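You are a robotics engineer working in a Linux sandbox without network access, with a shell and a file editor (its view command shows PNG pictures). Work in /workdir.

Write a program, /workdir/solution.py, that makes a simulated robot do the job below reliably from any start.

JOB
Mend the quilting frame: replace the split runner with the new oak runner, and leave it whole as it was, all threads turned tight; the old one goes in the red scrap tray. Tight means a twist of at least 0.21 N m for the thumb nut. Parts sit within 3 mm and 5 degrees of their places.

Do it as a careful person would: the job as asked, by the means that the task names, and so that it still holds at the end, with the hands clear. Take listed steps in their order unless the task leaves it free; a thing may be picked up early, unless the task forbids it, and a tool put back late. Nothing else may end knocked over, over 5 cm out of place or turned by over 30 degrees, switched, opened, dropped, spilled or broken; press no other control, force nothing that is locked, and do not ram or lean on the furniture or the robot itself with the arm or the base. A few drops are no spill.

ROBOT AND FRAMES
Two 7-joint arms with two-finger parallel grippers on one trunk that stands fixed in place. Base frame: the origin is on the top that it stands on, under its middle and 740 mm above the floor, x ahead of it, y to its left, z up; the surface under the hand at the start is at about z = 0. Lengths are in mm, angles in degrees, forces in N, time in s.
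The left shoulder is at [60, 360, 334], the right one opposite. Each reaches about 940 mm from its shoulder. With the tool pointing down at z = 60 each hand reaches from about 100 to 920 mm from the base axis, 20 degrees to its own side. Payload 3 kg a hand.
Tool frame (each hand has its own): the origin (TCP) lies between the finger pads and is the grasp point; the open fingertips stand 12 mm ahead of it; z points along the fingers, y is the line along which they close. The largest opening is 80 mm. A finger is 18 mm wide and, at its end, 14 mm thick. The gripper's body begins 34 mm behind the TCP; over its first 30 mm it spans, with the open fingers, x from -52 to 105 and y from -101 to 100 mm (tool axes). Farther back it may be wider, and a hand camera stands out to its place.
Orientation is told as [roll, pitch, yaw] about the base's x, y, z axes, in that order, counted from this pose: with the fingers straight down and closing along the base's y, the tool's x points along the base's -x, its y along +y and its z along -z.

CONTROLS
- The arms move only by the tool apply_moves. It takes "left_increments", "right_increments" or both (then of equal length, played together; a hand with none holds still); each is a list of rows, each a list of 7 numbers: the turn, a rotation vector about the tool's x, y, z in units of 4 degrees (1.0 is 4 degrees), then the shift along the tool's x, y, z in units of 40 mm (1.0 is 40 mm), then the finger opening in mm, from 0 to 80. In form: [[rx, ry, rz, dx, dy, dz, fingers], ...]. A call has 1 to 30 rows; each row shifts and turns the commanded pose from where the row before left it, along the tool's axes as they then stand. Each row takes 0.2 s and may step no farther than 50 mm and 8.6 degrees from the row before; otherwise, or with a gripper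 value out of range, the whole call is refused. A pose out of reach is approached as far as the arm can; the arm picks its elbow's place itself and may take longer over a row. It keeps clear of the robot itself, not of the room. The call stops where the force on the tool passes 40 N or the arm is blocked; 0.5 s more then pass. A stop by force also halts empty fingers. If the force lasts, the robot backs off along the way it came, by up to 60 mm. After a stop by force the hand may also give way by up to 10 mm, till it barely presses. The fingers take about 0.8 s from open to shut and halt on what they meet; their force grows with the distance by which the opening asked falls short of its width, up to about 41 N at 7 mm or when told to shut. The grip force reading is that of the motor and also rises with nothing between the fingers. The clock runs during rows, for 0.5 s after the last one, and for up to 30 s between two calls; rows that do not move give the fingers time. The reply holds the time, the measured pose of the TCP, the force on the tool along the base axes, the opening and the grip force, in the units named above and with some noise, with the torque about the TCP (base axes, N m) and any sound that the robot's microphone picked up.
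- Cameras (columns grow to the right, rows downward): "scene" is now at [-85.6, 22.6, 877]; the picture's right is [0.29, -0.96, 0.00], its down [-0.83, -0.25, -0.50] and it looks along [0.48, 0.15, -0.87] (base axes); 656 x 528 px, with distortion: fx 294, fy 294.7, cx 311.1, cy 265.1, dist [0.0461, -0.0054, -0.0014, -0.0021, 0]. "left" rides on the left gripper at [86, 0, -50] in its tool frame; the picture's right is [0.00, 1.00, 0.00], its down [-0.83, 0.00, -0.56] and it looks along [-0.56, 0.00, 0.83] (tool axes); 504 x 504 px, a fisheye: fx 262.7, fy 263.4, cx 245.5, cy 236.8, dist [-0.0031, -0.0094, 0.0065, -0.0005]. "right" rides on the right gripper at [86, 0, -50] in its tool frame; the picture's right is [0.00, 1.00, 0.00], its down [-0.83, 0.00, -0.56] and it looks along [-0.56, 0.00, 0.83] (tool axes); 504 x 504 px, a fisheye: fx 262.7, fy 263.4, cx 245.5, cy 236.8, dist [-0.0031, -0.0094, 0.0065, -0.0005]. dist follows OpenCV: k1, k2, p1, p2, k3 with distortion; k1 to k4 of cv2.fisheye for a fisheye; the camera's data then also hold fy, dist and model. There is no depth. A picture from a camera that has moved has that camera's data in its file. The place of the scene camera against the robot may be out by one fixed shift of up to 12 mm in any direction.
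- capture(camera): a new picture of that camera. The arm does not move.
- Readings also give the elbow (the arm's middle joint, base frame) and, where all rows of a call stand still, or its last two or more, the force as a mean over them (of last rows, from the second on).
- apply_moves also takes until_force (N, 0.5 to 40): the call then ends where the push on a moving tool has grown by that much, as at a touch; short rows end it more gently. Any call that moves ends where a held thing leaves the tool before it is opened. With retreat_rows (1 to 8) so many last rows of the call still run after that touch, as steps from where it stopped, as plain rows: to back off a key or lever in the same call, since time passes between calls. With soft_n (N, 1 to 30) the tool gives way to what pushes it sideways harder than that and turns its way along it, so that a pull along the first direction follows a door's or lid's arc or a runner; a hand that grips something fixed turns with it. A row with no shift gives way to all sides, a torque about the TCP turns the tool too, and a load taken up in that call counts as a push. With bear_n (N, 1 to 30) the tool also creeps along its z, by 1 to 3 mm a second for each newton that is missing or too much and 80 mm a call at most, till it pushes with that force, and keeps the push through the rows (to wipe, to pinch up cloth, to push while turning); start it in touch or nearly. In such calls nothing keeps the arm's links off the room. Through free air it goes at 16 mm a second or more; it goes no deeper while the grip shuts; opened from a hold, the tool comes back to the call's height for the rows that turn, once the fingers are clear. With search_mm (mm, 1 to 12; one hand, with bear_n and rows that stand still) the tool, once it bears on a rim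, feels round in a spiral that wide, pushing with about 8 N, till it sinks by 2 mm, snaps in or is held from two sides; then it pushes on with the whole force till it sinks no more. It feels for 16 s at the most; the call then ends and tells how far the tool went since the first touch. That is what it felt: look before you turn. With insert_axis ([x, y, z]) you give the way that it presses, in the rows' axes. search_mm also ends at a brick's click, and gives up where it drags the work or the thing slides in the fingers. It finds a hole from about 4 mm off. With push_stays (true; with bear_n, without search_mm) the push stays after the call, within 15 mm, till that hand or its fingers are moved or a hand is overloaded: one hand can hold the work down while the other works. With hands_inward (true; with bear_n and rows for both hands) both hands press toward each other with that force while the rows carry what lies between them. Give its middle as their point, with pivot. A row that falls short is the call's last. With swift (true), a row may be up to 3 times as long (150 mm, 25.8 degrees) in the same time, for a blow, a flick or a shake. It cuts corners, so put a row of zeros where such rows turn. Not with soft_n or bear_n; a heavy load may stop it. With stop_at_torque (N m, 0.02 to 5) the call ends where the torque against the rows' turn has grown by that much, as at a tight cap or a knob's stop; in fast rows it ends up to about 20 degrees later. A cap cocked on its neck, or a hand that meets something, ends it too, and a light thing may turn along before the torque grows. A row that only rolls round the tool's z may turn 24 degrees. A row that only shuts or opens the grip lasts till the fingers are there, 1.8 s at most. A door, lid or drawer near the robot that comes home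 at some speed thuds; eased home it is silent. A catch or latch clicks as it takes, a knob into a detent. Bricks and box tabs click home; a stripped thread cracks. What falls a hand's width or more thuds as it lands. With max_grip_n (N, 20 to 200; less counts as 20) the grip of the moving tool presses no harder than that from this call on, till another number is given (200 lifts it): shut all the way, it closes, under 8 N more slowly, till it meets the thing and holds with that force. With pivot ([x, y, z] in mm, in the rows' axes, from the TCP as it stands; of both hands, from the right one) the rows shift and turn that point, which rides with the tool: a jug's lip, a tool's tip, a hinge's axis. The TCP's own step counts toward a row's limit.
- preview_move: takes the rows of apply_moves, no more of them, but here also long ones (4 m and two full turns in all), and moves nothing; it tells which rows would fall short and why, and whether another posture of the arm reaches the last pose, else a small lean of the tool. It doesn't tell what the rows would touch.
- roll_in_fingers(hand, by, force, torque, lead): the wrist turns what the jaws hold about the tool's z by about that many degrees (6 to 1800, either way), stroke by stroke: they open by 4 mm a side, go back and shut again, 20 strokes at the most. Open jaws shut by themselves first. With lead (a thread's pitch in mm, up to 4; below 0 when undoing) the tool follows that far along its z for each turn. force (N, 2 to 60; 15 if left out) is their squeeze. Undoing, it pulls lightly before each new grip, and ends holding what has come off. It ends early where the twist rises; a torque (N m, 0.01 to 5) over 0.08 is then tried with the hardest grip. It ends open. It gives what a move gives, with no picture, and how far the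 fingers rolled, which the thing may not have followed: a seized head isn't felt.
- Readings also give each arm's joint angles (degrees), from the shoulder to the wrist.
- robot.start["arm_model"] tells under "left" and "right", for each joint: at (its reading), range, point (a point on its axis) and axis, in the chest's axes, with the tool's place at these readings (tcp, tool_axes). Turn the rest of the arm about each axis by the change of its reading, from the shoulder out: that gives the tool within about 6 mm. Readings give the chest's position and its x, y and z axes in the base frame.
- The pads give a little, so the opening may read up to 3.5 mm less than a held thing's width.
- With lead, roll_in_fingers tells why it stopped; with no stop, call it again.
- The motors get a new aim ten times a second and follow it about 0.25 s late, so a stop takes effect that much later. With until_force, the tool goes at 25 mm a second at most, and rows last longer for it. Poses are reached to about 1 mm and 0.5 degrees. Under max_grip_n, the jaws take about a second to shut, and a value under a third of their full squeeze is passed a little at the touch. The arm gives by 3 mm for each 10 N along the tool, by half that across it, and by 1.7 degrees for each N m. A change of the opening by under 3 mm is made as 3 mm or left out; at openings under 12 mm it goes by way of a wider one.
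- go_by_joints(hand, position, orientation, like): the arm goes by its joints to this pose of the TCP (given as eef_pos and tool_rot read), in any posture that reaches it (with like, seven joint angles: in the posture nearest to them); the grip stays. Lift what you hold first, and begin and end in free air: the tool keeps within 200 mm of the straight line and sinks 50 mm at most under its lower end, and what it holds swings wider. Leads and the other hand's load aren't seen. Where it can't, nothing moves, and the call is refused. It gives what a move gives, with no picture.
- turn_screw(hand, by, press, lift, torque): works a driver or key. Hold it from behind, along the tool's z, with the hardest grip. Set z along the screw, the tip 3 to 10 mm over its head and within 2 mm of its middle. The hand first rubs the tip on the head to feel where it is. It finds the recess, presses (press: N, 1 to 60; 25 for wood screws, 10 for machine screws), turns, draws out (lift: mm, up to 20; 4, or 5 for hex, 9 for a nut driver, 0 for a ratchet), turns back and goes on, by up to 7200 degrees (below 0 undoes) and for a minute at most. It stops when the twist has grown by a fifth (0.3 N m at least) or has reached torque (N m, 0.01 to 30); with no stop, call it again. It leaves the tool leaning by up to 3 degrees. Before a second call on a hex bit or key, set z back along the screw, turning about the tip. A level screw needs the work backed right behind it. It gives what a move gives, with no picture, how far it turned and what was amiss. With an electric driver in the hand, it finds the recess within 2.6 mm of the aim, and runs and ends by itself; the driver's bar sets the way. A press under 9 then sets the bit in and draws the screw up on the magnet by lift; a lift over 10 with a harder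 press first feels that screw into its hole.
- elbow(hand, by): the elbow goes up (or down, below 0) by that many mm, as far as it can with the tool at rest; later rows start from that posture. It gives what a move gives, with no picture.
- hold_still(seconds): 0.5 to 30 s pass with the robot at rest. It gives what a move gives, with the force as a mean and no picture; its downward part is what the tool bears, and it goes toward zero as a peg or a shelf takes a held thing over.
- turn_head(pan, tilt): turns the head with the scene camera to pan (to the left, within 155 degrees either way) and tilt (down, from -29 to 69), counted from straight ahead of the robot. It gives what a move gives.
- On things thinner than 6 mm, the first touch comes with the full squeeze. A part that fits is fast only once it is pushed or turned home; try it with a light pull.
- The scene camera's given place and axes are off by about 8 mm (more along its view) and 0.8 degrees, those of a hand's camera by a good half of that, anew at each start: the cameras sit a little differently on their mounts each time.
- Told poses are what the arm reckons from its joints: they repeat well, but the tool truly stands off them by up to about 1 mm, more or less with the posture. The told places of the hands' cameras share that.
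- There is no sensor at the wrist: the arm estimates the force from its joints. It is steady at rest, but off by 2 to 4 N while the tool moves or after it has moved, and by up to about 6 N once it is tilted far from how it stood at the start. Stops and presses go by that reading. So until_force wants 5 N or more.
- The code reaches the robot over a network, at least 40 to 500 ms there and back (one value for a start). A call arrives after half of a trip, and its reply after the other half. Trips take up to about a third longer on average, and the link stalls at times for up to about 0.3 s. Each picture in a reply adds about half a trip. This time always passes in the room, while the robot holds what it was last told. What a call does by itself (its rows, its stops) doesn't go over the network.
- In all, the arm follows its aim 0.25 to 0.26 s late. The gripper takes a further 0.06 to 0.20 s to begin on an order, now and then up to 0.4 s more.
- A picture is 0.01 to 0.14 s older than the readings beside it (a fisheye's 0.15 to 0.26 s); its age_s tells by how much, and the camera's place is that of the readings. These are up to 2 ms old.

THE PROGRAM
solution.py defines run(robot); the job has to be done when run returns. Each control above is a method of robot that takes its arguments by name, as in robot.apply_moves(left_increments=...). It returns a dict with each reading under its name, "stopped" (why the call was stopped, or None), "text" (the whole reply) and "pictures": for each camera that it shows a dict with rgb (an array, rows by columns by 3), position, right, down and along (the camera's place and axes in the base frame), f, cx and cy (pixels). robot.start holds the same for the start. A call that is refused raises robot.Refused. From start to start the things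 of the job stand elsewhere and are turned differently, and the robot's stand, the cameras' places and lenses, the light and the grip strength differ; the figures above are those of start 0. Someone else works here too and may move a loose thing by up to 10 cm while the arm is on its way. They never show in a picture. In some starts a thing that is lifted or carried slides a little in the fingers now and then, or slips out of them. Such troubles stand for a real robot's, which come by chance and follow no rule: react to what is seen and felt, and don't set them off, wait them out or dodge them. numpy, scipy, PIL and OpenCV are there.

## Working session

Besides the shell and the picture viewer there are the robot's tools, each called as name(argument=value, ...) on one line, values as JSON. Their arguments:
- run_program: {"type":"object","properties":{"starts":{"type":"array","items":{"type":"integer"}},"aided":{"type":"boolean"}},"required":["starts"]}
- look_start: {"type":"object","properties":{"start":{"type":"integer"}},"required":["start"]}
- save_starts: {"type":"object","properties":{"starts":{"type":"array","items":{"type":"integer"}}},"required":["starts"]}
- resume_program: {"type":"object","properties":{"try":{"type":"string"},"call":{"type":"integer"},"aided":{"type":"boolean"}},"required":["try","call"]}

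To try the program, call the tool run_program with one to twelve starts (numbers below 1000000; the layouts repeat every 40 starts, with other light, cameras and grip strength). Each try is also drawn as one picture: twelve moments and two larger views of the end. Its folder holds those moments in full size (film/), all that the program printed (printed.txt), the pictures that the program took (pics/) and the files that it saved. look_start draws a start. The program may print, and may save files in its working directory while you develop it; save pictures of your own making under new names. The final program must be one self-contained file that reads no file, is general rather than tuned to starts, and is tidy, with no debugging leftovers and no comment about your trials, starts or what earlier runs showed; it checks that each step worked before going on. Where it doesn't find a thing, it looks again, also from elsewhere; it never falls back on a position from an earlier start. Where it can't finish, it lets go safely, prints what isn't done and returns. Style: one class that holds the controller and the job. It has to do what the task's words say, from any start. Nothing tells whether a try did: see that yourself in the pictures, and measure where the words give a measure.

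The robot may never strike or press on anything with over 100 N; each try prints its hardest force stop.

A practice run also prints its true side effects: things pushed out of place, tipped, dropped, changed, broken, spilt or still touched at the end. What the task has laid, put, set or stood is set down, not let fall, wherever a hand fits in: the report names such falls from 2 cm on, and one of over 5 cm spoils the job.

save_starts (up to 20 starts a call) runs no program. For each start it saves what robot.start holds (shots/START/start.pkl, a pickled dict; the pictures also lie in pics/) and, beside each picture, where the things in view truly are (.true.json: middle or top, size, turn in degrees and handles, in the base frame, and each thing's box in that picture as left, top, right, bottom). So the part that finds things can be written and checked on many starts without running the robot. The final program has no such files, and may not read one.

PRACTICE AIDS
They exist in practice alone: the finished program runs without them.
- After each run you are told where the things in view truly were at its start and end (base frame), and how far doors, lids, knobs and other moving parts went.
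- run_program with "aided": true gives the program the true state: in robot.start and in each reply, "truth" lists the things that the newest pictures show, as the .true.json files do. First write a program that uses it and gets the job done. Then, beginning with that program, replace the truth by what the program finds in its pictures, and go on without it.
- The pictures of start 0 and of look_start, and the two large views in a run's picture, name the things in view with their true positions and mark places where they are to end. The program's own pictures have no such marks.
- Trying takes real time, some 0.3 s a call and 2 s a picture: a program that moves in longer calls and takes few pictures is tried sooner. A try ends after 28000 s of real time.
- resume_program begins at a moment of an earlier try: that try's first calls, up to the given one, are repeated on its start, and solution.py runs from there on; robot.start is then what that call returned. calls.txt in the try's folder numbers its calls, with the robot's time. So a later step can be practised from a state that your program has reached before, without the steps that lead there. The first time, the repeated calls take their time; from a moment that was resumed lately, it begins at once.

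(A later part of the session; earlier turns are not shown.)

run_program(starts=[42,41,43,46,40,44])

```text
start 42: the program ran to its end; ended at 107 s after 49 calls; force stops 0; side effects: none; picture: runs/008_start42/film.png
truly, at the start (base frame, mm): frame stand middle [342.0, -70.0, 48.0], turned -10.0 degrees; oak runner middle [356.0, 7.0, 59.0], turned -10.0 degrees; oak runner middle [609.0, -9.0, 9.0], turned 89.0 degrees; frame stretcher middle [219.0, -48.0, 75.0], turned 80.0 degrees; frame stretcher middle [466.0, -92.0, 75.0], turned 80.0 degrees; thumb nut middle [206.0, -125.0, 90.0], turned -10.0 degrees; thumb nut middle [233.0, 29.0, 90.0], turned -10.0 degrees; thumb nut middle [452.0, -168.0, 90.0], turned -10.0 degrees; thumb nut middle [479.0, -15.0, 90.0], turned -10.0 degrees; split runner middle [329.0, -147.0, 59.0], turned -10.0 degrees; scrap tray top [715.0, 16.0, 4.0], turned 6.0 degrees; quilting frame leaflet middle [651.0, 327.0, 133.0], turned 4.0 degrees; red scrap tray middle [715.0, 16.0, 11.0], turned 6.0 degrees
truly, at the end (base frame, mm): frame stand middle [342.0, -70.0, 48.0], turned -10.0 degrees; oak runner middle [356.0, 7.0, 59.0], turned -10.0 degrees; oak runner middle [609.0, -9.0, 9.0], turned 89.0 degrees; frame stretcher middle [219.0, -48.0, 75.0], turned 80.0 degrees; frame stretcher middle [466.0, -92.0, 75.0], turned 80.0 degrees; thumb nut middle [206.0, -125.0, 90.0], turned -10.0 degrees; thumb nut middle [233.0, 29.0, 90.0], turned -10.0 degrees; thumb nut middle [452.0, -168.0, 90.0], turned -10.0 degrees; thumb nut middle [479.0, -15.0, 90.0], turned -10.0 degrees; split runner middle [329.0, -147.0, 59.0], turned -10.0 degrees; scrap tray top [715.0, 16.0, 4.0], turned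 6.0 degrees
    4.2 #3   recognise view (400.0 50.0 0.0 y0.0) 480 4.00 90 [20,20,5,0.50] -> fit(339.4 -79.6 -2.8 y-9.8) s0.74 n598 
    4.2 #3   >calibrate right
   11.8 #6    recognise view (339.4 -79.6 0.0 y-9.8) 130 3.00 -> fit(336.5 -73.8 3.8 y-10.3) s0.40 n326 
   17.2 #9    recognise view (339.4 -79.6 0.0 y-9.8) 130 3.00 -> fit(338.3 -65.5 2.5 y-9.5) s0.34 n265 
   23.0 #12   recognise view (339.4 -79.6 0.0 y-9.8) 130 3.00 -> fit(348.9 -67.9 6.8 y-10.6) s0.42 n313 
   28.3 #15   recognise view (339.4 -79.6 0.0 y-9.8) 130 3.00 -> fit(345.9 -65.8 3.1 y-10.1) s0.43 n364 
   34.0 #18   recognise view (339.4 -79.6 0.0 y-9.8) 130 3.00 -> fit(321.4 -57.4 2.1 y-10.6) s0.36 n246 
   34.0 #18  calibrate -> False 
   34.0 #18  >calibrate right
   44.2 #21   recognise view (339.4 -79.6 0.0 y-9.8) 130 3.00 -> fit(336.3 -73.3 3.9 y-10.3) s0.40 n327 
   49.4 #24   recognise view (339.4 -79.6 0.0 y-9.8) 130 3.00 -> fit(338.8 -65.5 4.0 y-9.4) s0.38 n293 
   55.1 #27   recognise view (339.4 -79.6 0.0 y-9.8) 130 3.00 -> fit(349.1 -67.7 6.8 y-10.6) s0.42 n314 
   60.9 #30   recognise view (339.4 -79.6 0.0 y-9.8) 130 3.00 -> fit(346.0 -66.0 3.3 y-10.2) s0.43 n364 
   66.6 #33   recognise view (339.4 -79.6 0.0 y-9.8) 130 3.00 -> fit(338.1 -79.9 1.7 y-10.2) s0.32 n247 
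   66.6 #33  calibrate -> False 
   66.6 #33  >calibrate right
   76.9 #36   recognise view (339.4 -79.6 0.0 y-9.8) 130 3.00 -> fit(336.3 -73.5 4.0 y-10.3) s0.40 n332 
   82.6 #39   recognise view (339.4 -79.6 0.0 y-9.8) 130 3.00 -> fit(339.6 -65.5 3.5 y-9.4) s0.38 n296 
   88.3 #42   recognise view (339.4 -79.6 0.0 y-9.8) 130 3.00 -> fit(349.0 -68.0 6.7 y-10.6) s0.42 n312 
   93.8 #45   recognise view (339.4 -79.6 0.0 y-9.8) 130 3.00 -> fit(346.2 -65.8 3.0 y-10.1) s0.42 n362 
   99.4 #48   recognise view (339.4 -79.6 0.0 y-9.8) 130 3.00 -> fit(338.1 -80.0 1.6 y-10.1) s0.33 n251 
   99.4 #48  calibrate -> False 
Not finished: the right camera could not be checked against the frame.



 END 106.7 calls 49 corr {'scene': array([0., 0., 0., 0., 0., 0.]), 'right': array([0., 0., 0., 0., 0., 0.]), 'left': array([0., 0., 0., 0., 0., 0.])}

start 41: the program ran to its end; ended at 665 s after 335 calls; force stops 0; side effects: none; picture: runs/008_start41/film.png
truly, at the start (base frame, mm): frame stand middle [331.0, -171.0, 48.0], turned -43.0 degrees; oak runner middle [384.0, -114.0, 59.0], turned -43.0 degrees; oak runner middle [594.0, 30.0, 9.0], turned 89.0 degrees; frame stretcher middle [240.0, -86.0, 75.0], turned 47.0 degrees; frame stretcher middle [423.0, -256.0, 75.0], turned 47.0 degrees; thumb nut middle [186.0, -143.0, 90.0], turned -43.0 degrees; thumb nut middle [293.0, -29.0, 90.0], turned -43.0 degrees; thumb nut middle [370.0, -314.0, 90.0], turned -43.0 degrees; thumb nut middle [476.0, -199.0, 90.0], turned -43.0 degrees; split runner middle [278.0, -228.0, 59.0], turned -43.0 degrees; scrap tray top [696.0, 17.0, 4.0], turned 7.0 degrees; red scrap tray middle [696.0, 17.0, 11.0], turned 7.0 degrees; quilting frame leaflet middle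 [659.0, 331.0, 133.0], turned -1.0 degrees
truly, at the end (base frame, mm): frame stand middle [331.0, -172.0, 48.0], turned -43.0 degrees; oak runner middle [384.0, -114.0, 59.0], turned -43.0 degrees; oak runner middle [594.0, 30.0, 9.0], turned 89.0 degrees; frame stretcher middle [239.0, -87.0, 75.0], turned 47.0 degrees; frame stretcher middle [169.0, 119.0, 7.0], turned 92.0 degrees; thumb nut middle [371.0, 166.0, 8.0], turned 36.0 degrees; thumb nut middle [291.0, 126.0, 8.0], turned -138.0 degrees; thumb nut middle [587.0, -290.0, 8.0], turned 140.0 degrees; thumb nut middle [649.0, -231.0, 8.0], turned 148.0 degrees; split runner middle [279.0, -229.0, 59.0], turned -43.0 degrees; scrap tray top [696.0, 17.0, 4.0], turned 7.0 degrees
,10,1.50,0.10] f -> fit(278.7 -225.7 -0.2 y-42.9) s0.67 n85 
  625.7 #296    see_loose view split runner 280 -> True 
  625.7 #296   sight -> view 
  628.1 #299    recognise view (278.7 -225.7 -0.2 y-42.9) 130 2.00 40 [10,10,1.50,0.10] f -> fit(278.7 -225.7 -0.5 y-42.9) s0.66 n84 
  628.1 #299   see_loose view split runner -> True 
  632.0 #303    recognise view (278.7 -225.7 -0.5 y-42.9) 130 2.00 40 [10,10,1.50,0.10] f -> fit(267.2 -231.8 -0.6 y-42.9) s0.27 n53 
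  632.0 #303   see_loose view split runner -> False 
  632.0 #303   >sight split runner
  635.7 #307     recognise view (278.7 -225.7 -0.5 y-42.9) 280 2.00 90 [10,10,1.50,0.10] f -> fit(278.8 -225.8 -0.7 y-43.0) s0.69 n88 
  635.7 #307    see_loose view split runner 280 -> True 
  635.7 #307   sight -> view 
  638.2 #310    recognise view (278.8 -225.8 -0.7 y-43.0) 130 2.00 40 [10,10,1.50,0.10] f -> fit(278.7 -225.9 -0.9 y-43.0) s0.69 n88 
  638.2 #310   see_loose view split runner -> True 
  642.1 #314    recognise view (278.7 -225.9 -0.9 y-43.0) 130 2.00 40 [10,10,1.50,0.10] f -> fit(268.5 -232.0 -0.9 y-42.9) s0.27 n50 
  642.1 #314   see_loose view split runner -> False 
  642.1 #314   >sight split runner
  645.8 #318     recognise view (278.7 -225.9 -0.9 y-43.0) 280 2.00 90 [10,10,1.50,0.10] f -> fit(278.9 -226.3 -1.2 y-42.8) s0.69 n88 
  645.8 #318    see_loose view split runner 280 -> True 
  645.8 #318   sight -> view 
  648.3 #321    recognise view (278.9 -226.3 -1.2 y-42.8) 130 2.00 40 [10,10,1.50,0.10] f -> fit(278.8 -226.2 -1.4 y-42.9) s0.69 n88 
  648.3 #321   see_loose view split runner -> True 
  652.1 #325    recognise view (278.8 -226.2 -1.4 y-42.9) 130 2.00 40 [10,10,1.50,0.10] f -> fit(268.0 -232.0 -1.4 y-42.9) s0.27 n50 
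  652.1 #325   see_loose view split runner -> False 
  652.1 #325   >sight split runner
  656.0 #329     recognise view (278.8 -226.2 -1.4 y-42.9) 280 2.00 90 [10,10,1.50,0.10] f -> fit(278.8 -225.9 -1.6 y-42.8) s0.69 n89 
  656.0 #329    see_loose view split runner 280 -> True 
  656.0 #329   sight -> view 
  658.5 #332    recognise view (278.8 -225.9 -1.6 y-42.8) 130 2.00 40 [10,10,1.50,0.10] f -> fit(278.8 -225.9 -1.9 y-42.9) s0.69 n88 
  658.5 #332   see_loose view split runner -> True 
Not finished: the fingers could not be brought round split runner.



 END 665.1 calls 335 corr {'scene': array([ 7.21,  1.58, -6.13,  0.48,  0.4 ,  0.24]), 'right': array([ 1.64, -2.58, -2.14,  0.08,  0.1 , -0.14]), 'left': array([ 1.23,  0.37, -6.02, -0.26,  0.14, -0.27])}

start 43: the program ran to its end; ended at 606 s after 313 calls; force stops 0; side effects: runner split is still touched; picture: runs/008_start43/film.png
truly, at the start (base frame, mm): frame stand middle [286.0, 25.0, 48.0], turned 39.0 degrees; oak runner middle [237.0, 85.0, 59.0], turned 39.0 degrees; oak runner middle [609.0, 12.0, 9.0], turned 84.0 degrees; frame stretcher middle [189.0, -54.0, 75.0], turned 129.0 degrees; frame stretcher middle [383.0, 104.0, 75.0], turned 129.0 degrees; thumb nut middle [238.0, -114.0, 90.0], turned 39.0 degrees; thumb nut middle [140.0, 7.0, 90.0], turned 39.0 degrees; thumb nut middle [432.0, 43.0, 90.0], turned 39.0 degrees; thumb nut middle [334.0, 164.0, 90.0], turned 39.0 degrees; split runner middle [335.0, -36.0, 59.0], turned 39.0 degrees; scrap tray top [718.0, 32.0, 4.0], turned 1.0 degrees; quilting frame leaflet middle [692.0, 322.0, 133.0], turned -1.0 degrees; red scrap tray middle [718.0, 32.0, 11.0], turned 1.0 degrees
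truly, at the end (base frame, mm): frame stand middle [308.0, 43.0, 48.0], turned 39.0 degrees; oak runner middle [258.0, 104.0, 59.0], turned 39.0 degrees; oak runner middle [609.0, 12.0, 9.0], turned 84.0 degrees; frame stretcher middle [509.0, -236.0, 7.0], turned -164.0 degrees; frame stretcher middle [429.0, -176.0, 7.0], turned -164.0 degrees; thumb nut middle [686.0, -213.0, 8.0], turned 177.0 degrees; thumb nut middle [347.0, 301.0, 8.0], turned -120.0 degrees; thumb nut middle [525.0, -56.0, 8.0], turned 173.0 degrees; thumb nut middle [430.0, -101.0, 8.0], turned -83.0 degrees; split runner middle [378.0, -445.0, 420.0], turned 165.0 degrees; scrap tray top [718.0, 32.0, 4.0], turned 1.0 degrees
 -18.58   1.22  -0.27   0.36]
  589.3 #294    recognise view (719.9 34.4 0.0 y-89.3) 130 2.00 40 [10,10,1.50,0.10] f -> fit(715.8 35.3 0.1 y-88.4) s0.67 n53 
  589.3 #294   see_loose view scrap tray -> False 
  589.3 #294  lay_down -> False 
  589.3 #294  >lay_down right tray
  592.1 #297   follow view split runner -> None [ -0.1   -0.1  -18.59   0.55  -0.28   0.36] looks [ -0.1    0.08 -18.58   1.22  -0.27   0.36]
  592.1 #297    recognise view (719.9 34.4 0.0 y-89.3) 130 2.00 40 [10,10,1.50,0.10] f -> fit(714.7 34.4 -0.1 y-89.1) s0.95 n59 
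  592.1 #297   see_loose view scrap tray -> False 
  594.2 #300   follow view split runner -> None [ -0.1   -0.1  -18.59   0.55  -0.28   0.36] looks [ -0.1    0.08 -18.58   1.22  -0.27   0.36]
  594.2 #300    recognise view (719.9 34.4 0.0 y-89.3) 130 2.00 40 [10,10,1.50,0.10] f -> fit(714.7 34.4 -0.1 y-89.1) s0.95 n63 
  594.2 #300   see_loose view scrap tray -> False 
  596.3 #303   follow view split runner -> None [ -0.1   -0.1  -18.59   0.55  -0.28   0.36] looks [ -0.1    0.08 -18.58   1.22  -0.27   0.36]
  596.3 #303    recognise view (719.9 34.4 0.0 y-89.3) 130 2.00 40 [10,10,1.50,0.10] f -> fit(714.9 34.4 -0.1 y-89.1) s0.93 n67 
  596.3 #303   see_loose view scrap tray -> False 
  598.3 #306   follow view split runner -> None [ -0.1   -0.1  -18.59   0.55  -0.28   0.36] looks [ -0.1    0.08 -18.58   1.22  -0.27   0.36]
  598.3 #306    recognise view (719.9 34.4 0.0 y-89.3) 130 2.00 40 [10,10,1.50,0.10] f -> fit(714.9 35.2 -0.5 y-89.1) s0.92 n74 
  598.3 #306   see_loose view scrap tray -> False 
  600.6 #309   follow view split runner -> None [ -0.1   -0.1  -18.59   0.55  -0.28   0.36] looks [ -0.1    0.08 -18.58   1.22  -0.27   0.36]
  600.6 #309    recognise view (719.9 34.4 0.0 y-89.3) 130 2.00 40 [10,10,1.50,0.10] f -> fit(715.0 35.7 0.0 y-88.9) s0.73 n60 
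  600.6 #309   see_loose view scrap tray -> False 
  602.7 #312   follow view split runner -> None [ -0.1   -0.1  -18.59   0.55  -0.28   0.36] looks [ -0.1    0.08 -18.58   1.22  -0.27   0.36]
  602.7 #312    recognise view (719.9 34.4 0.0 y-89.3) 130 2.00 40 [10,10,1.50,0.10] f -> fit(715.8 35.1 -0.0 y-88.4) s0.68 n53 
  602.7 #312   see_loose view scrap tray -> False 
  602.7 #312  lay_down -> False 
Not finished: split runner could not be brought to its place.



 END 606.1 calls 313 corr {'scene': array([ -5.22,   3.42, -18.64,   0.1 ,  -0.83,   0.07]), 'right': array([-0.61, -2.59,  2.25, -0.19, -0.12,  0.01]), 'left': array([0., 0., 0., 0., 0., 0.])}

start 46: the program ran to its end; ended at 655 s after 345 calls; force stops 0; side effects: runner split is still touched; picture: runs/008_start46/film.png
truly, at the start (base frame, mm): frame stand middle [238.0, -67.0, 48.0], turned -23.0 degrees; oak runner middle [269.0, 5.0, 59.0], turned -23.0 degrees; oak runner middle [583.0, 6.0, 9.0], turned 89.0 degrees; frame stretcher middle [123.0, -18.0, 75.0], turned 67.0 degrees; frame stretcher middle [353.0, -116.0, 75.0], turned 67.0 degrees; thumb nut middle [92.0, -89.0, 90.0], turned -23.0 degrees; thumb nut middle [154.0, 54.0, 90.0], turned -23.0 degrees; thumb nut middle [322.0, -188.0, 90.0], turned -23.0 degrees; thumb nut middle [384.0, -44.0, 90.0], turned -23.0 degrees; split runner middle [207.0, -139.0, 59.0], turned -23.0 degrees; scrap tray top [712.0, 22.0, 4.0], turned -1.0 degrees; quilting frame leaflet middle [687.0, 330.0, 133.0], turned -2.0 degrees; red scrap tray middle [712.0, 22.0, 11.0], turned -1.0 degrees
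truly, at the end (base frame, mm): frame stand middle [266.0, -78.0, 48.0], turned -23.0 degrees; oak runner middle [296.0, -6.0, 59.0], turned -23.0 degrees; oak runner middle [583.0, 6.0, 9.0], turned 89.0 degrees; frame stretcher middle [285.0, 222.0, 7.0], turned 179.0 degrees; frame stretcher middle [403.0, 101.0, 7.0], turned 157.0 degrees; thumb nut middle [583.0, -217.0, 8.0], turned -98.0 degrees; thumb nut middle [464.0, 161.0, 8.0], turned 173.0 degrees; thumb nut middle [482.0, -256.0, 8.0], turned 126.0 degrees; thumb nut middle [505.0, -178.0, 8.0], turned 115.0 degrees; split runner middle [378.0, 445.0, 420.0], turned 15.0 degrees; scrap tray top [712.0, 22.0, 4.0], turned -1.0 degrees
1 -18.89   0.84  -0.1    0.07]
  638.6 #326    recognise view (715.2 22.8 0.0 y88.4) 130 2.00 40 [10,10,1.50,0.10] f -> fit(710.0 25.9 -0.3 y88.0) s0.74 n58 
  638.6 #326   see_loose view scrap tray -> False 
  638.6 #326  lay_down -> False 
  638.6 #326  >lay_down left tray
  641.3 #329   follow view split runner -> None [ -0.21   0.4  -19.04   0.47   0.03   0.07] looks [ -0.19   0.51 -18.89   0.84  -0.1    0.07]
  641.3 #329    recognise view (715.2 22.8 0.0 y88.4) 130 2.00 40 [10,10,1.50,0.10] f -> fit(710.6 22.9 -0.1 y87.8) s0.57 n34 
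  641.3 #329   see_loose view scrap tray -> False 
  643.4 #332   follow view split runner -> None [ -0.21   0.4  -19.04   0.47   0.03   0.07] looks [ -0.19   0.51 -18.89   0.84  -0.1    0.07]
  643.4 #332    recognise view (715.2 22.8 0.0 y88.4) 130 2.00 40 [10,10,1.50,0.10] f -> fit(711.2 22.9 -0.1 y87.4) s0.32 n20 
  643.4 #332   see_loose view scrap tray -> False 
  645.5 #335   follow view split runner -> None [ -0.21   0.4  -19.04   0.47   0.03   0.07] looks [ -0.19   0.51 -18.89   0.84  -0.1    0.07]
  645.5 #335    recognise view (715.2 22.8 0.0 y88.4) 130 2.00 40 [10,10,1.50,0.10] f -> fit(710.0 22.9 -0.1 y88.1) s0.76 n52 
  645.5 #335   see_loose view scrap tray -> False 
  647.6 #338   follow view split runner -> None [ -0.21   0.4  -19.04   0.47   0.03   0.07] looks [ -0.19   0.51 -18.89   0.84  -0.1    0.07]
  647.6 #338    recognise view (715.2 22.8 0.0 y88.4) 130 2.00 40 [10,10,1.50,0.10] f -> fit(711.9 24.7 -1.0 y87.4) s0.44 n37 
  647.6 #338   see_loose view scrap tray -> False 
  649.6 #341   follow view split runner -> None [ -0.21   0.4  -19.04   0.47   0.03   0.07] looks [ -0.19   0.51 -18.89   0.84  -0.1    0.07]
  649.6 #341    recognise view (715.2 22.8 0.0 y88.4) 130 2.00 40 [10,10,1.50,0.10] f -> fit(710.5 23.5 -1.0 y88.1) s0.75 n61 
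  649.6 #341   see_loose view scrap tray -> False 
  651.7 #344   follow view split runner -> None [ -0.21   0.4  -19.04   0.47   0.03   0.07] looks [ -0.19   0.51 -18.89   0.84  -0.1    0.07]
  651.7 #344    recognise view (715.2 22.8 0.0 y88.4) 130 2.00 40 [10,10,1.50,0.10] f -> fit(710.3 25.5 -0.3 y88.0) s0.68 n54 
  651.7 #344   see_loose view scrap tray -> False 
  651.7 #344  lay_down -> False 
Not finished: split runner could not be brought to its place.



 END 655.1 calls 345 corr {'scene': array([-9.12,  7.07, -1.15, -0.41, -1.24, -0.32]), 'right': array([-4.21, -0.66,  3.74, -0.45, -0.16,  0.38]), 'left': array([-2.39,  0.13, -2.77, -0.34, -0.32,  0.17])}

start 40: the program ran to its end; ended at 726 s after 350 calls; force stops 0; side effects: runner split is still touched; picture: runs/008_start40/film.png
truly, at the start (base frame, mm): frame stand middle [427.0, 360.0, 48.0], turned -137.0 degrees; oak runner middle [480.0, 303.0, 59.0], turned -137.0 degrees; oak runner middle [366.0, -37.0, 9.0], turned 4.0 degrees; frame stretcher middle [518.0, 445.0, 75.0], turned -47.0 degrees; frame stretcher middle [335.0, 274.0, 75.0], turned -47.0 degrees; thumb nut middle [465.0, 502.0, 90.0], turned -137.0 degrees; thumb nut middle [571.0, 388.0, 90.0], turned -137.0 degrees; thumb nut middle [282.0, 332.0, 90.0], turned -137.0 degrees; thumb nut middle [388.0, 217.0, 90.0], turned -137.0 degrees; split runner middle [374.0, 417.0, 59.0], turned -137.0 degrees; scrap tray top [380.0, -169.0, 4.0], turned -91.0 degrees; quilting frame leaflet middle [679.0, -114.0, 133.0], turned -91.0 degrees; red doll quilt middle [474.0, 724.0, 19.0], its own corners [[468.0, 718.0, 3.0], [554.0, 779.0, 14.0], [522.0, 641.0, 30.0], [394.0, 636.0, 3.0]], 34% lying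 open; red scrap tray middle [380.0, -169.0, 11.0], turned -91.0 degrees
truly, at the end (base frame, mm): frame stand middle [446.0, 338.0, 48.0], turned -137.0 degrees; oak runner middle [499.0, 281.0, 59.0], turned -137.0 degrees; oak runner middle [366.0, -37.0, 9.0], turned 4.0 degrees; frame stretcher middle [668.0, 236.0, 7.0], turned 43.0 degrees; frame stretcher middle [266.0, 118.0, 7.0], turned -47.0 degrees; thumb nut middle [147.0, -101.0, 8.0], turned 41.0 degrees; thumb nut middle [147.0, -22.0, 8.0], turned 38.0 degrees; thumb nut middle [146.0, 57.0, 8.0], turned -137.0 degrees; thumb nut middle [228.0, 40.0, 8.0], turned 69.0 degrees; split runner middle [378.0, 446.0, 420.0], turned -165.0 degrees; scrap tray top [380.0, -169.0, 4.0], turned -91.0 degrees; blue doll quilt middle [498.0, -438.0, 22.0], its own corners [[409.0, -436.0, 3.0], [527.0, -373.0, 3.0], [617.0, -456.0, 9.0], [491.0, -426.0, 72.0]], 27% lying open
6]
  704.8 #331    recognise view (382.2 -167.6 0.0 y-1.6) 130 2.00 40 [10,10,1.50,0.10] f -> fit(382.1 -167.3 -1.7 y-1.5) s0.91 n78 
  704.8 #331   see_loose view scrap tray -> False 
  704.8 #331  lay_down -> False 
  704.8 #331  >lay_down left tray
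  708.1 #334   follow view split runner -> None [ -0.14  -0.32 -19.15  -0.08   0.19  -0.06] looks [ -0.13  -0.18 -19.18   0.43   0.23  -0.06]
  708.1 #334    recognise view (382.2 -167.6 0.0 y-1.6) 130 2.00 40 [10,10,1.50,0.10] f -> fit(382.2 -167.3 -0.0 y-1.5) s0.95 n64 
  708.1 #334   see_loose view scrap tray -> False 
  710.8 #337   follow view split runner -> None [ -0.14  -0.32 -19.15  -0.08   0.19  -0.06] looks [ -0.13  -0.18 -19.18   0.43   0.23  -0.06]
  710.8 #337    recognise view (382.2 -167.6 0.0 y-1.6) 130 2.00 40 [10,10,1.50,0.10] f -> fit(382.2 -167.1 -0.0 y-1.5) s0.95 n64 
  710.8 #337   see_loose view scrap tray -> False 
  713.4 #340   follow view split runner -> None [ -0.14  -0.32 -19.15  -0.08   0.19  -0.06] looks [ -0.13  -0.18 -19.18   0.43   0.23  -0.06]
  713.4 #340    recognise view (382.2 -167.6 0.0 y-1.6) 130 2.00 40 [10,10,1.50,0.10] f -> fit(378.2 -166.9 -0.0 y-1.4) s0.95 n70 
  713.4 #340   see_loose view scrap tray -> False 
  716.1 #343   follow view split runner -> None [ -0.14  -0.32 -19.15  -0.08   0.19  -0.06] looks [ -0.13  -0.18 -19.18   0.43   0.23  -0.06]
  716.1 #343    recognise view (382.2 -167.6 0.0 y-1.6) 130 2.00 40 [10,10,1.50,0.10] f -> fit(382.3 -167.8 -1.7 y-1.5) s0.91 n80 
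  716.1 #343   see_loose view scrap tray -> False 
  718.7 #346   follow view split runner -> None [ -0.14  -0.32 -19.15  -0.08   0.19  -0.06] looks [ -0.13  -0.18 -19.18   0.43   0.23  -0.06]
  718.7 #346    recognise view (382.2 -167.6 0.0 y-1.6) 130 2.00 40 [10,10,1.50,0.10] f -> fit(382.0 -167.8 -2.3 y-1.4) s0.93 n84 
  718.7 #346   see_loose view scrap tray -> False 
  721.3 #349   follow view split runner -> None [ -0.14  -0.32 -19.15  -0.08   0.19  -0.06] looks [ -0.13  -0.18 -19.18   0.43   0.23  -0.06]
  721.3 #349    recognise view (382.2 -167.6 0.0 y-1.6) 130 2.00 40 [10,10,1.50,0.10] f -> fit(382.1 -167.5 -1.8 y-1.5) s0.90 n79 
  721.3 #349   see_loose view scrap tray -> False 
  721.3 #349  lay_down -> False 
Not finished: split runner could not be brought to its place.



 END 726.0 calls 350 corr {'scene': array([-4.27, -3.71,  6.33, -0.54, -0.85, -0.21]), 'right': array([ 2.43,  1.68, -5.27, -0.06, -0.27,  0.05]), 'left': array([ 2.49, -2.14, -1.64,  0.09, -0.05,  0.15])}

start 44: the program ran to its end; ended at 396 s after 145 calls; force stops 0; side effects: frame nut is still touched; picture: runs/008_start44/film.png
truly, at the start (base frame, mm): frame stand middle [232.0, 117.0, 48.0], turned 10.0 degrees; oak runner middle [219.0, 193.0, 59.0], turned 10.0 degrees; oak runner middle [468.0, 342.0, 9.0], turned 129.0 degrees; frame stretcher middle [109.0, 96.0, 75.0], turned 100.0 degrees; frame stretcher middle [356.0, 138.0, 75.0], turned 100.0 degrees; thumb nut middle [122.0, 19.0, 90.0], turned 10.0 degrees; thumb nut middle [96.0, 172.0, 90.0], turned 10.0 degrees; thumb nut middle [369.0, 61.0, 90.0], turned 10.0 degrees; thumb nut middle [342.0, 215.0, 90.0], turned 10.0 degrees; split runner middle [245.0, 40.0, 59.0], turned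 10.0 degrees; scrap tray top [561.0, 449.0, 4.0], turned 37.0 degrees; quilting frame leaflet middle [306.0, 626.0, 133.0], turned 47.0 degrees; red scrap tray middle [561.0, 449.0, 11.0], turned 37.0 degrees; blue doll quilt middle [665.0, 732.0, 22.0], its own corners [[726.0, 669.0, 3.0], [599.0, 707.0, 3.0], [594.0, 829.0, 9.0], [661.0, 719.0, 72.0]], 27% lying open
truly, at the end (base frame, mm): frame stand middle [270.0, 62.0, 48.0], turned 10.0 degrees; oak runner middle [257.0, 139.0, 59.0], turned 10.0 degrees; oak runner middle [468.0, 342.0, 9.0], turned 129.0 degrees; frame stretcher middle [147.0, 40.0, 75.0], turned 100.0 degrees; frame stretcher middle [393.0, 84.0, 75.0], turned 100.0 degrees; thumb nut middle [161.0, -37.0, 90.0], turned 10.0 degrees; thumb nut middle [378.0, -446.0, 419.0], turned 121.0 degrees; thumb nut middle [292.0, 282.0, 8.0], turned -141.0 degrees; thumb nut middle [373.0, 285.0, 8.0], turned 34.0 degrees; split runner middle [284.0, -15.0, 59.0], turned 10.0 degrees; scrap tray top [561.0, 449.0, 4.0], turned 37.0 degrees; quilting frame leaflet middle [306.0, 626.0, 133.0], turned 47.0 degrees
1 #82   >take thumb nut 2 spot
  196.4 #87    see_frame view -> True (271.1 62.0 0.1 y10.0)
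  196.4 #87    see_mounted view thumb nut 2 -> fit(407.9 7.1 82.1 y10.0) s0.79 n40 
  198.2 #88    settle right (407.9 7.1 115.1 y-120.0) -> None [-0.02 -0.1   0.24 -0.03  0.1  -0.12]
  200.1 #89    touch_down right 97.07 8.00 -> 96.94 (407.8 7.3 96.9 y-119.9) F[-1.0, -0.8, 4.7] w44.2
  274.3 #100   unscrew right -> None (407.7 7.2 109.2 y-114.6) F[-1.1, -0.6, 2.7] w26.4
  275.2 #102   follow view thumb nut 2 -> None [ -0.06   0.38 -17.17  -0.    -0.01  -0.  ] looks [  0.79   0.2  -17.23  -0.     1.7    0.  ]
  277.9 #104  take -> right 
  277.9 #104  >lay_down right spot
  285.5 #107   follow view thumb nut 2 -> None [  0.58   0.29 -20.19  -0.02  -2.17   0.  ] looks [  1.43   0.11 -20.22  -0.02  -0.46   0.  ]
  290.9 #109   touch_down right 14.20 -> 19.73 (292.4 282.4 19.7 y24.8) F[-2.4, 1.1, 2.7] w26.4
  292.0 #110   let_go right 0.00 -> None (292.3 282.4 19.6 y24.7) F[-2.2, 1.3, 2.3] w40.6
  294.3 #113    recognise view (292.1 282.6 0.0 y24.8) 40 2.00 0 [10,10,1.50,0.10] f -> fit(291.4 281.3 0.5 y24.8) s0.82 n41 
  294.3 #113   see_loose view thumb nut 2 40 -> True 
  294.3 #113  lay_down -> True 
  294.3 #113 transfer -> None 
  294.3 #113 >transfer thumb nut 3 spot
  294.3 #113  >take thumb nut 3 spot
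  303.2 #120   see_frame view -> True (271.0 61.9 0.3 y10.0)
  303.2 #120   see_mounted view thumb nut 3 -> fit(134.0 117.1 82.3 y10.0) s0.74 n37 
  308.4 #125   settle right (134.0 117.1 115.3 y30.0) -> None [ 0.57  0.03 -0.12  0.25  0.02  0.11]
  310.5 #126   touch_down right 97.30 8.00 -> 96.72 (133.5 116.9 96.7 y29.9) F[0.2, 0.2, 2.5] w44.6
  381.8 #137   unscrew right -> None (134.6 115.6 109.4 y-57.8) F[-1.3, 0.8, 3.5] w26.4
  382.6 #139   follow view thumb nut 3 -> None [ -0.04  -0.19 -17.13  -0.    -0.    -0.  ] looks [ -0.1    0.21 -17.99  -0.05   3.18   0.  ]
  385.1 #141  take -> right 
  385.1 #141  >lay_down right spot
REFUSED go_by_joints {'hand': 'right', 'position': [331.5919276832161, 362.24847513178804, 150.0], 'orientation': [0.0, 0.0, 78.55504912602099], 'like': [69.38756155070077, 53.68723597939565, 0.0, 62.965161945332596, 0.0, 63.34760207527175, -9.167487575320223]} it found no way there; nothing moved
Not finished: it found no way there; nothing moved.



 END 396.1 calls 144 corr {'scene': array([-2.95, -9.3 ,  3.24,  0.28,  0.1 ,  0.02]), 'right': array([ 0.38, -1.79, -5.87, -0.28,  0.3 , -0.37]), 'left': array([0., 0., 0., 0., 0., 0.])}
```

```bash
cd /workdir; cut -c1-190 runs/008_start43/printed.txt | head -175
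```

```text
    4.3 #3   recognise view (400.0 50.0 0.0 y0.0) 480 4.00 90 [20,20,5,0.50] -> fit(294.8 5.9 -15.1 y39.0) s0.78 n642 
    4.3 #3   >calibrate right
   10.4 #6    recognise view (294.8 5.9 0.0 y39.0) 130 3.00 -> fit(286.7 26.5 3.1 y39.3) s0.91 n803 
   10.4 #6    redness view (286.7 26.5 3.1 y39.3) -> 0.21 
   15.0 #9    recognise view (286.7 26.5 0.0 y39.3) 130 3.00 -> fit(285.8 26.4 3.0 y39.3) s0.90 n612 
   15.0 #9    redness view (285.8 26.4 3.0 y39.3) -> 0.32 
   20.0 #12   recognise view (285.8 26.4 0.0 y39.3) 130 3.00 -> fit(284.9 25.4 3.2 y39.3) s0.89 n746 
   20.0 #12   redness view (284.9 25.4 3.2 y39.3) -> 0.11 
   24.7 #15   recognise view (284.9 25.4 0.0 y39.3) 130 3.00 -> fit(286.0 24.5 2.9 y39.3) s0.91 n775 
   24.7 #15   redness view (286.0 24.5 2.9 y39.3) -> 0.17 
   29.6 #18   recognise view (286.0 24.5 0.0 y39.3) 130 3.00 -> fit(287.0 24.7 2.7 y39.3) s0.86 n698 
   29.6 #18   redness view (287.0 24.7 2.7 y39.3) -> 0.13 
   29.6 #18  calibrate -> True 
   29.6 #18  >survey
   36.8 #20   recognise view (286.1 25.5 0.0 y39.2) 130 4.00 -> fit(294.7 5.8 -15.0 y39.0) s0.78 n642 
   36.8 #20    recognise view (400.0 50.0 0.0 y0.0) 480 4.00 90 [20,20,5,0.50] f -> fit(720.2 34.4 -5.6 y-89.3) s0.91 n192 
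   36.8 #20   see_loose view scrap tray 480 4.00 90 [20,20,5,0.50] -> True 
   36.8 #20    recognise view (400.0 50.0 0.0 y0.0) 480 4.00 90 [20,20,5,0.50] f -> fit(609.0 13.5 -0.1 y84.1) s0.89 n77 
   36.8 #20   see_loose view new runner 480 4.00 90 [20,20,5,0.50] -> True 
   36.8 #20  survey -> None 
   36.8 #20  plan_slides -> [[0,30]] 
   36.8 #20  >slide 0 30
   43.8 #24   see_frame view -> True (285.8 24.9 -0.0 y39.3)
   43.8 #24   see_mounted view stretcher 1 -> fit(382.5 104.1 68.0 y129.2) s0.91 n105 
   46.4 #26   settle right (382.5 104.1 99.0 y129.2) -> None [-0.22 -0.14  0.07  0.21 -0.06  0.14]
   48.2 #27   touch_down right 82.98 8.00 -> 82.91 (382.5 103.9 82.9 y129.0) F[-0.8, -0.7, 0.8] w44.1
   52.9 #30   >sight
   58.0 #34    see_frame view 250 -> True (308.7 43.9 0.1 y39.1)
   58.0 #34   sight -> view 
   58.0 #34  slide -> 29.38 
   58.0 #34  >survey
   61.1 #36   recognise view (308.7 43.9 0.1 y39.1) 130 4.00 -> fit(309.2 44.2 -1.0 y39.2) s0.79 n649 
   61.1 #36    recognise view (720.2 34.4 0.0 y-89.3) 480 4.00 90 [20,20,5,0.50] f -> fit(719.9 34.4 -5.4 y-89.3) s0.92 n194 
   61.1 #36   see_loose view scrap tray 480 4.00 90 [20,20,5,0.50] -> True 
   61.1 #36    recognise view (609.0 13.5 0.0 y84.1) 480 4.00 90 [20,20,5,0.50] f -> fit(608.8 13.5 -0.2 y84.1) s0.89 n77 
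   61.1 #36   see_loose view new runner 480 4.00 90 [20,20,5,0.50] -> True 
   61.1 #36  survey -> None 
   61.1 #36  keep_spot stretcher 1 -> None (428.7 -176.1 0.0 y-163.4)
   61.1 #36  keep_spot stretcher 2 -> None (508.7 -236.1 0.0 y-163.4)
   61.1 #36  keep_spot thumb nut 1 -> None (428.7 -96.1 0.0 y0.0)
   61.1 #36  keep_spot thumb nut 2 -> None (528.7 -56.1 0.0 y0.0)
   61.1 #36  keep_spot thumb nut 3 -> None (348.7 303.9 0.0 y0.0)
   61.1 #36  keep_spot thumb nut 4 -> None (688.7 -216.1 0.0 y0.0)
   61.1 #36  >transfer thumb nut 1 spot
   61.1 #36   >take thumb nut 1 spot
   74.2 #40    see_frame view -> True (308.7 43.8 -0.2 y39.1)
   74.2 #40    see_mounted view thumb nut 1 -> fit(356.5 183.1 81.8 y39.1) s0.70 n35 
   75.6 #41    settle right (356.5 183.1 114.8 y60.0) -> None [ 0.08 -0.18 -0.05 -0.03 -0.04 -0.11]
   77.6 #42    touch_down right 96.79 8.00 -> 96.94 (356.1 183.0 96.9 y60.1) F[-1.9, -1.1, 1.6] w44.1
  147.8 #53    unscrew right -> None (357.8 183.3 108.7 y-77.4) F[-2.1, 0.3, 1.1] w26.9
  148.6 #55    follow view thumb nut 1 -> None [ -0.01   0.35 -16.95  -0.    -0.    -0.  ] looks [ -0.05  -0.13 -17.41   0.02   0.52   0.  ]
  150.9 #57   take -> right 
  150.9 #57   >lay_down right spot
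  155.8 #60    follow view thumb nut 1 -> None [  4.94   0.66 -21.5    0.01  -3.32   0.  ] looks [  4.93   0.17 -21.96   0.04  -2.8    0.  ]
  160.8 #62    touch_down right 15.75 -> 19.97 (430.0 -99.3 20.0 y100.7) F[-1.0, -0.2, -0.3] w26.9
  161.8 #63    let_go right 0.00 -> None (430.0 -99.4 20.0 y100.7) F[-1.0, -0.1, -0.3] w40.2
  163.8 #66     recognise view (428.6 -95.8 0.0 y100.7) 40 2.00 0 [10,10,1.50,0.10] f -> fit(430.3 -101.2 0.9 y100.9) s0.78 n39 
  163.8 #66    see_loose view thumb nut 1 40 -> True 
  163.8 #66   lay_down -> True 
  163.8 #66  transfer -> None 
  163.8 #66  >transfer thumb nut 2 spot
  163.8 #66   >take thumb nut 2 spot
  168.8 #71    see_frame view -> True (308.4 43.9 0.2 y39.2)
  168.8 #71    see_mounted view thumb nut 2 -> fit(454.6 62.3 82.2 y39.2) s0.79 n39 
  170.2 #72    settle right (454.6 62.3 115.2 y90.0) -> None [-0.15  0.09 -0.01 -0.07 -0.12 -0.04]
  172.2 #73    touch_down right 97.22 8.00 -> 96.73 (454.5 62.1 96.7 y90.0) F[-1.3, 1.6, 0.1] w44.1
  243.3 #84    unscrew right -> None (455.0 61.8 108.9 y-97.2) F[-1.7, 0.3, -0.1] w26.5
  244.1 #86    follow view thumb nut 2 -> None [ -0.03  -2.86 -16.72   0.01  -0.    -0.  ] looks [ -0.44  -3.35 -16.86   0.01  -2.08  -0.01]
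  246.1 #88   take -> right 
  246.1 #88   >lay_down right spot
  253.8 #91    follow view thumb nut 2 -> None [  3.7    0.52 -20.85  -0.14   0.67  -0.01] looks [  3.29   0.03 -20.98  -0.14  -1.41  -0.01]
  258.8 #93    touch_down right 14.80 -> 19.48 (524.6 -55.2 19.5 y-24.6) F[-1.9, 0.1, 1.0] w26.5
  259.8 #94    let_go right 0.00 -> None (524.6 -55.2 19.4 y-24.6) F[-1.7, 0.1, 0.6] w39.4
  261.7 #97     recognise view (528.4 -56.4 0.0 y-24.6) 40 2.00 0 [10,10,1.50,0.10] f -> fit(524.3 -54.9 0.8 y-25.0) s0.81 n40 
  261.7 #97    see_loose view thumb nut 2 40 -> True 
  261.7 #97   lay_down -> True 
  261.7 #97  transfer -> None 
  261.7 #97  >transfer thumb nut 3 spot
  261.7 #97   >take thumb nut 3 spot
  267.1 #102   see_frame view -> True (308.0 44.1 0.4 y39.3)
  267.1 #102   see_mounted view thumb nut 3 -> fit(161.5 25.1 82.4 y39.3) s0.75 n37 
  268.5 #103   settle right (161.5 25.1 115.4 y30.0) -> None [-0.12  0.18  0.39  0.05  0.14 -0.1 ]
  270.3 #104   touch_down right 97.41 8.00 -> 97.42 (161.9 24.9 97.4 y30.0) F[-1.4, 0.4, 1.5] w43.7
  342.3 #115   unscrew right -> None (161.8 25.3 109.8 y-83.2) F[-2.7, -1.5, -0.4] w26.5
  343.1 #117   follow view thumb nut 3 -> None [ -0.02  -2.6  -17.41   0.    -0.     0.  ] looks [ -0.31  -2.92 -17.15  -0.    -2.27  -0.  ]
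  345.2 #119  take -> right 
  345.2 #119  >lay_down right spot
  352.2 #122   follow view thumb nut 3 -> None [  1.87   0.32 -21.35  -0.25   1.18  -0.01] looks [  1.59   0.   -21.08  -0.25  -1.09  -0.01]
  357.2 #124   touch_down right 15.31 -> 20.53 (347.3 302.4 20.5 y51.3) F[-1.1, -0.4, 1.3] w26.5
  358.1 #125   let_go right 0.00 -> None (347.1 301.6 20.5 y51.3) F[-0.6, 0.2, 1.2] w39.8
  360.1 #128    recognise view (348.4 304.4 0.0 y51.3) 40 2.00 0 [10,10,1.50,0.10] f -> fit(346.5 301.4 0.6 y51.9) s0.85 n42 
  360.1 #128   see_loose view thumb nut 3 40 -> True 
  360.1 #128  lay_down -> True 
  360.1 #128 transfer -> None 
  360.1 #128 >transfer thumb nut 4 spot
  360.1 #128  >take thumb nut 4 spot
  366.5 #133   see_frame view -> True (307.4 44.1 0.6 y39.4)
  366.5 #133   see_mounted view thumb nut 4 -> fit(260.1 -95.6 82.6 y39.4) s0.77 n38 
  367.9 #134   settle right (260.1 -95.6 115.6 y30.0) -> None [ 0.13 -0.05  0.35  0.18  0.13 -0.06]
  369.7 #135   touch_down right 97.62 8.00 -> 98.16 (260.0 -95.4 98.2 y30.1) F[-1.2, 0.4, 1.1] w43.7
  440.6 #146   unscrew right -> None (260.0 -95.9 109.9 y-106.7) F[-2.1, -0.5, -0.4] w26.9
  441.4 #148   follow view thumb nut 4 -> None [ -0.07  -3.08 -17.27   0.    -0.     0.  ] looks [ -1.45  -2.72 -17.13   0.02   0.1    0.03]
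  443.5 #150  take -> right 
  443.5 #150  >lay_down right spot
  450.9 #153   follow view thumb nut 4 -> None [  5.08  -0.3  -22.19  -0.16  -1.68   0.  ] looks [  3.7    0.06 -22.09  -0.14  -1.57   0.03]
  455.8 #155   touch_down right 16.33 -> 20.77 (685.9 -213.4 20.8 y-34.1) F[-2.7, -0.3, 0.7] w26.9
  456.8 #156   let_go right 0.00 -> None (685.9 -213.5 20.8 y-34.1) F[-2.6, -0.3, 0.7] w40.2
  458.7 #159    recognise view (689.5 -216.1 0.0 y-34.1) 40 2.00 0 [10,10,1.50,0.10] f -> fit(685.2 -212.8 0.4 y-34.1) s0.82 n41 
  458.7 #159   see_loose view thumb nut 4 40 -> True 
  458.7 #159  lay_down -> True 
  458.7 #159 transfer -> None 
  458.7 #159 >transfer stretcher 1 spot
  458.7 #159  >take stretcher 1 spot
  465.4 #164   see_frame view -> True (307.8 43.9 -0.1 y39.3)
  465.4 #164   see_mounted view stretcher 1 -> fit(404.4 123.3 67.9 y129.2) s0.86 n160 
  468.0 #166   settle right (404.4 123.3 98.9 y129.2) -> None [-0.13  0.16  0.16  0.   -0.26  0.12]
  469.7 #167   touch_down right 82.93 8.00 -> 83.67 (404.7 123.2 83.7 y129.1) F[-1.2, 0.0, 0.5] w44.1
  472.0 #170   follow view stretcher 1 -> None [  0.75   0.19 -15.37   0.02   0.37   0.12] looks [  0.6    0.2  -15.29   0.08   0.37   0.12]
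  475.1 #172  take -> right 
  475.1 #172  >lay_down right spot
  479.0 #175   follow view stretcher 1 -> None [  0.75   0.19 -15.37   0.02   0.37   0.12] looks [  0.6    0.2  -15.29   0.08   0.37   0.12]
  483.7 #177   touch_down right 9.36 -> 15.37 (429.6 -175.5 15.4 y-163.6) F[-2.1, -0.2, 0.8] w26.9
  484.7 #178   let_go right 0.00 -> None (429.6 -175.5 15.4 y-163.6) F[-2.1, -0.1, 0.4] w40.2
  486.7 #181    recognise view (428.8 -176.0 0.0 y-163.4) 40 2.00 40 [10,10,1.50,0.10] f -> fit(428.3 -175.6 -0.2 y-163.5) s0.96 n178 
  486.7 #181   see_loose view stretcher 1 40 -> True 
  486.7 #181  lay_down -> True 
  486.7 #181 transfer -> None 
  486.7 #181 >transfer stretcher 2 spot
  486.7 #181  >take stretcher 2 spot
  493.7 #186   see_frame view -> True (307.1 44.1 0.3 y39.4)
  493.7 #186   see_mounted view stretcher 2 -> fit(210.5 -35.1 68.3 y129.4) s0.90 n166 
  495.5 #187   settle right (210.5 -35.1 99.3 y129.4) -> None [-0.1  -0.11  0.23  0.05 -0.05 -0.03]
  497.3 #188   touch_down right 83.31 8.00 -> 83.28 (210.7 -34.8 83.3 y129.5) F[-1.8, 0.4, 1.6] w44.1
  499.2 #191   follow view stretcher 2 -> None [ -0.06   0.16 -14.95  -0.    -0.24  -0.22] looks [ -0.06   0.14 -14.93  -0.16  -0.26  -0.22]
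  502.3 #193  take -> right 
  502.3 #193  >lay_down right spot
  506.8 #196   follow view stretcher 2 -> None [ -0.06   0.16 -14.95  -0.    -0.24  -0.22] looks [ -0.06   0.14 -14.93  -0.16  -0.26  -0.22]
  511.5 #198   touch_down right 8.95 -> 14.81 (508.7 -235.7 14.8 y-163.4) F[-2.2, 0.9, 1.4] w26.9
  512.6 #199   let_go right 0.00 -> None (508.7 -235.7 14.8 y-163.4) F[-2.2, 0.8, 1.6] w40.2
  514.6 #202    recognise view (508.9 -235.9 0.0 y-163.6) 40 2.00 40 [10,10,1.50,0.10] f -> fit(508.4 -235.4 -0.1 y-163.5) s0.96 n177 
  514.6 #202   see_loose view stretcher 2 40 -> True 
  514.6 #202  lay_down -> True 
  514.6 #202 transfer -> None 
  514.6 #202 >transfer split runner tray
  514.6 #202  >take split runner tray
  520.2 #207   see_frame view -> True (307.3 44.1 -0.0 y39.3)
  520.2 #207   see_mounted view split runner -> fit(356.8 -16.2 50.0 y39.3) s0.87 n194 
  522.8 #211   see_frame view -> True (307.6 44.0 0.1 y39.3)
  522.8 #211   see_mounted view split runner -> fit(357.1 -16.3 50.1 y39.3) s0.87 n184 
  527.5 #216   settle right (357.1 -16.3 85.1 y-140.7) -> None [-0.15  0.32 -0.92 -0.36  0.24  0.4 ]
  529.3 #217   touch_down right 69.10 8.00 -> 68.82 (357.0 -16.2 68.8 y-141.1) F[-3.3, 0.3, 0.2] w44.1
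  531.3 #220   follow view split runner -> None [ -0.1   -0.1  -18.59   0.55  -0.28   0.36] looks [ -0.1    0.08 -18.58   1.22  -0.27   0.36]
  535.2 #222  take -> right 
  535.2 #222  >lay_down right tray
  539.5 #225   follow view split runner -> None [ -0.1   -0.1  -18.59   0.55  -0.28   0.36] looks [ -0.1    0.08 -18.58   1.22  -0.27   0.36]
  539.5 #225    recognise view (719.9 34.4 0.0 y-89.3) 130 2.00 40 [10,10,1.50,0.10] f -> fit(714.9 34.4 -0.1 y-89.1) s0.95 n59 
  539.5 #225   see_loose view scrap tray -> False 
  541.6 #228   follow view split runner -> None [ -0.1   -0.1  -18.59   0.55  -0.28   0.36] looks [ -0.1    0.08 -18.58   1.22  -0.27   0.36]
  541.6 #228    recognise view (719.9 34.4 0.0 y-89.3) 130 2.00 40 [10,10,1.50,0.10] f -> fit(714.7 34.4 -0.1 y-89.1) s0.95 n63 
  541.6 #228   see_loose view scrap tray -> False 
  543.8 #231   follow view split runner -> None [ -0.1   -0.1  -18.59   0.55  -0.28   0.36] looks [ -0.1    0.08 -18.58   1.22  -0.27   0.36]
  543.8 #231    recognise view (719.9 34.4 0.0 y-89.3) 130 2.00 40 [10,10,1.50,0.10] f -> fit(714.8 34.4 -0.1 y-89.1) s0.93 n67 
  543.8 #231   see_loose view scrap tray -> False 
  545.9 #234   follow view split runner -> None [ -0.1   -0.1  -18.59   0.55  -0.28   0.36] looks [ -0.1    0.08 -18.58   1.22  -0.27   0.36]
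  545.9 #234    recognise view (719.9 34.4 0.0 y-89.3) 130 2.00 40 [10,10,1.50,0.10] f -> fit(715.1 35.5 -0.3 y-89.1) s0.93 n76 
  545.9 #234   see_loose view scrap tray -> False 
  548.1 #237   follow view split runner -> None [ -0.1   -0.1  -18.59   0.55  -0.28   0.36] looks [ -0.1    0.08 -18.58   1.22  -0.27   0.36]
  548.1 #237    recognise view (719.9 34.4 0.0 y-89.3) 130 2.00 40 [10,10,1.50,0.10] f -> fit(715.5 35.3 -0.1 y-88.5) s0.67 n55 
  548.1 #237   see_loose view scrap tray -> False 
  550.2 #240   follow view split runner -> None [ -0.1   -0.1  -18.59   0.55  -0.28   0.36] looks [ -0.1    0.08 -18.58   1.22  -0.27   0.36]
  550.2 #240    recognise view (719.9 34.4 0.0 y-89.3) 130 2.00 40 [10,10,1.50,0.10] f -> fit(717.7 35.7 0.1 y-89.2) s0.59 n47 
  550.2 #240   see_loose view scrap tray -> False 
  550.2 #240  lay_down -> False 
  550.2 #240  >lay_down right tray
  552.9 #243   follow view split runner -> None [ -0.1   -0.1  -18.59   0.55  -0.28   0.36] looks [ -0.1    0.08 -18.58   1.22  -0.27   0.36]
```

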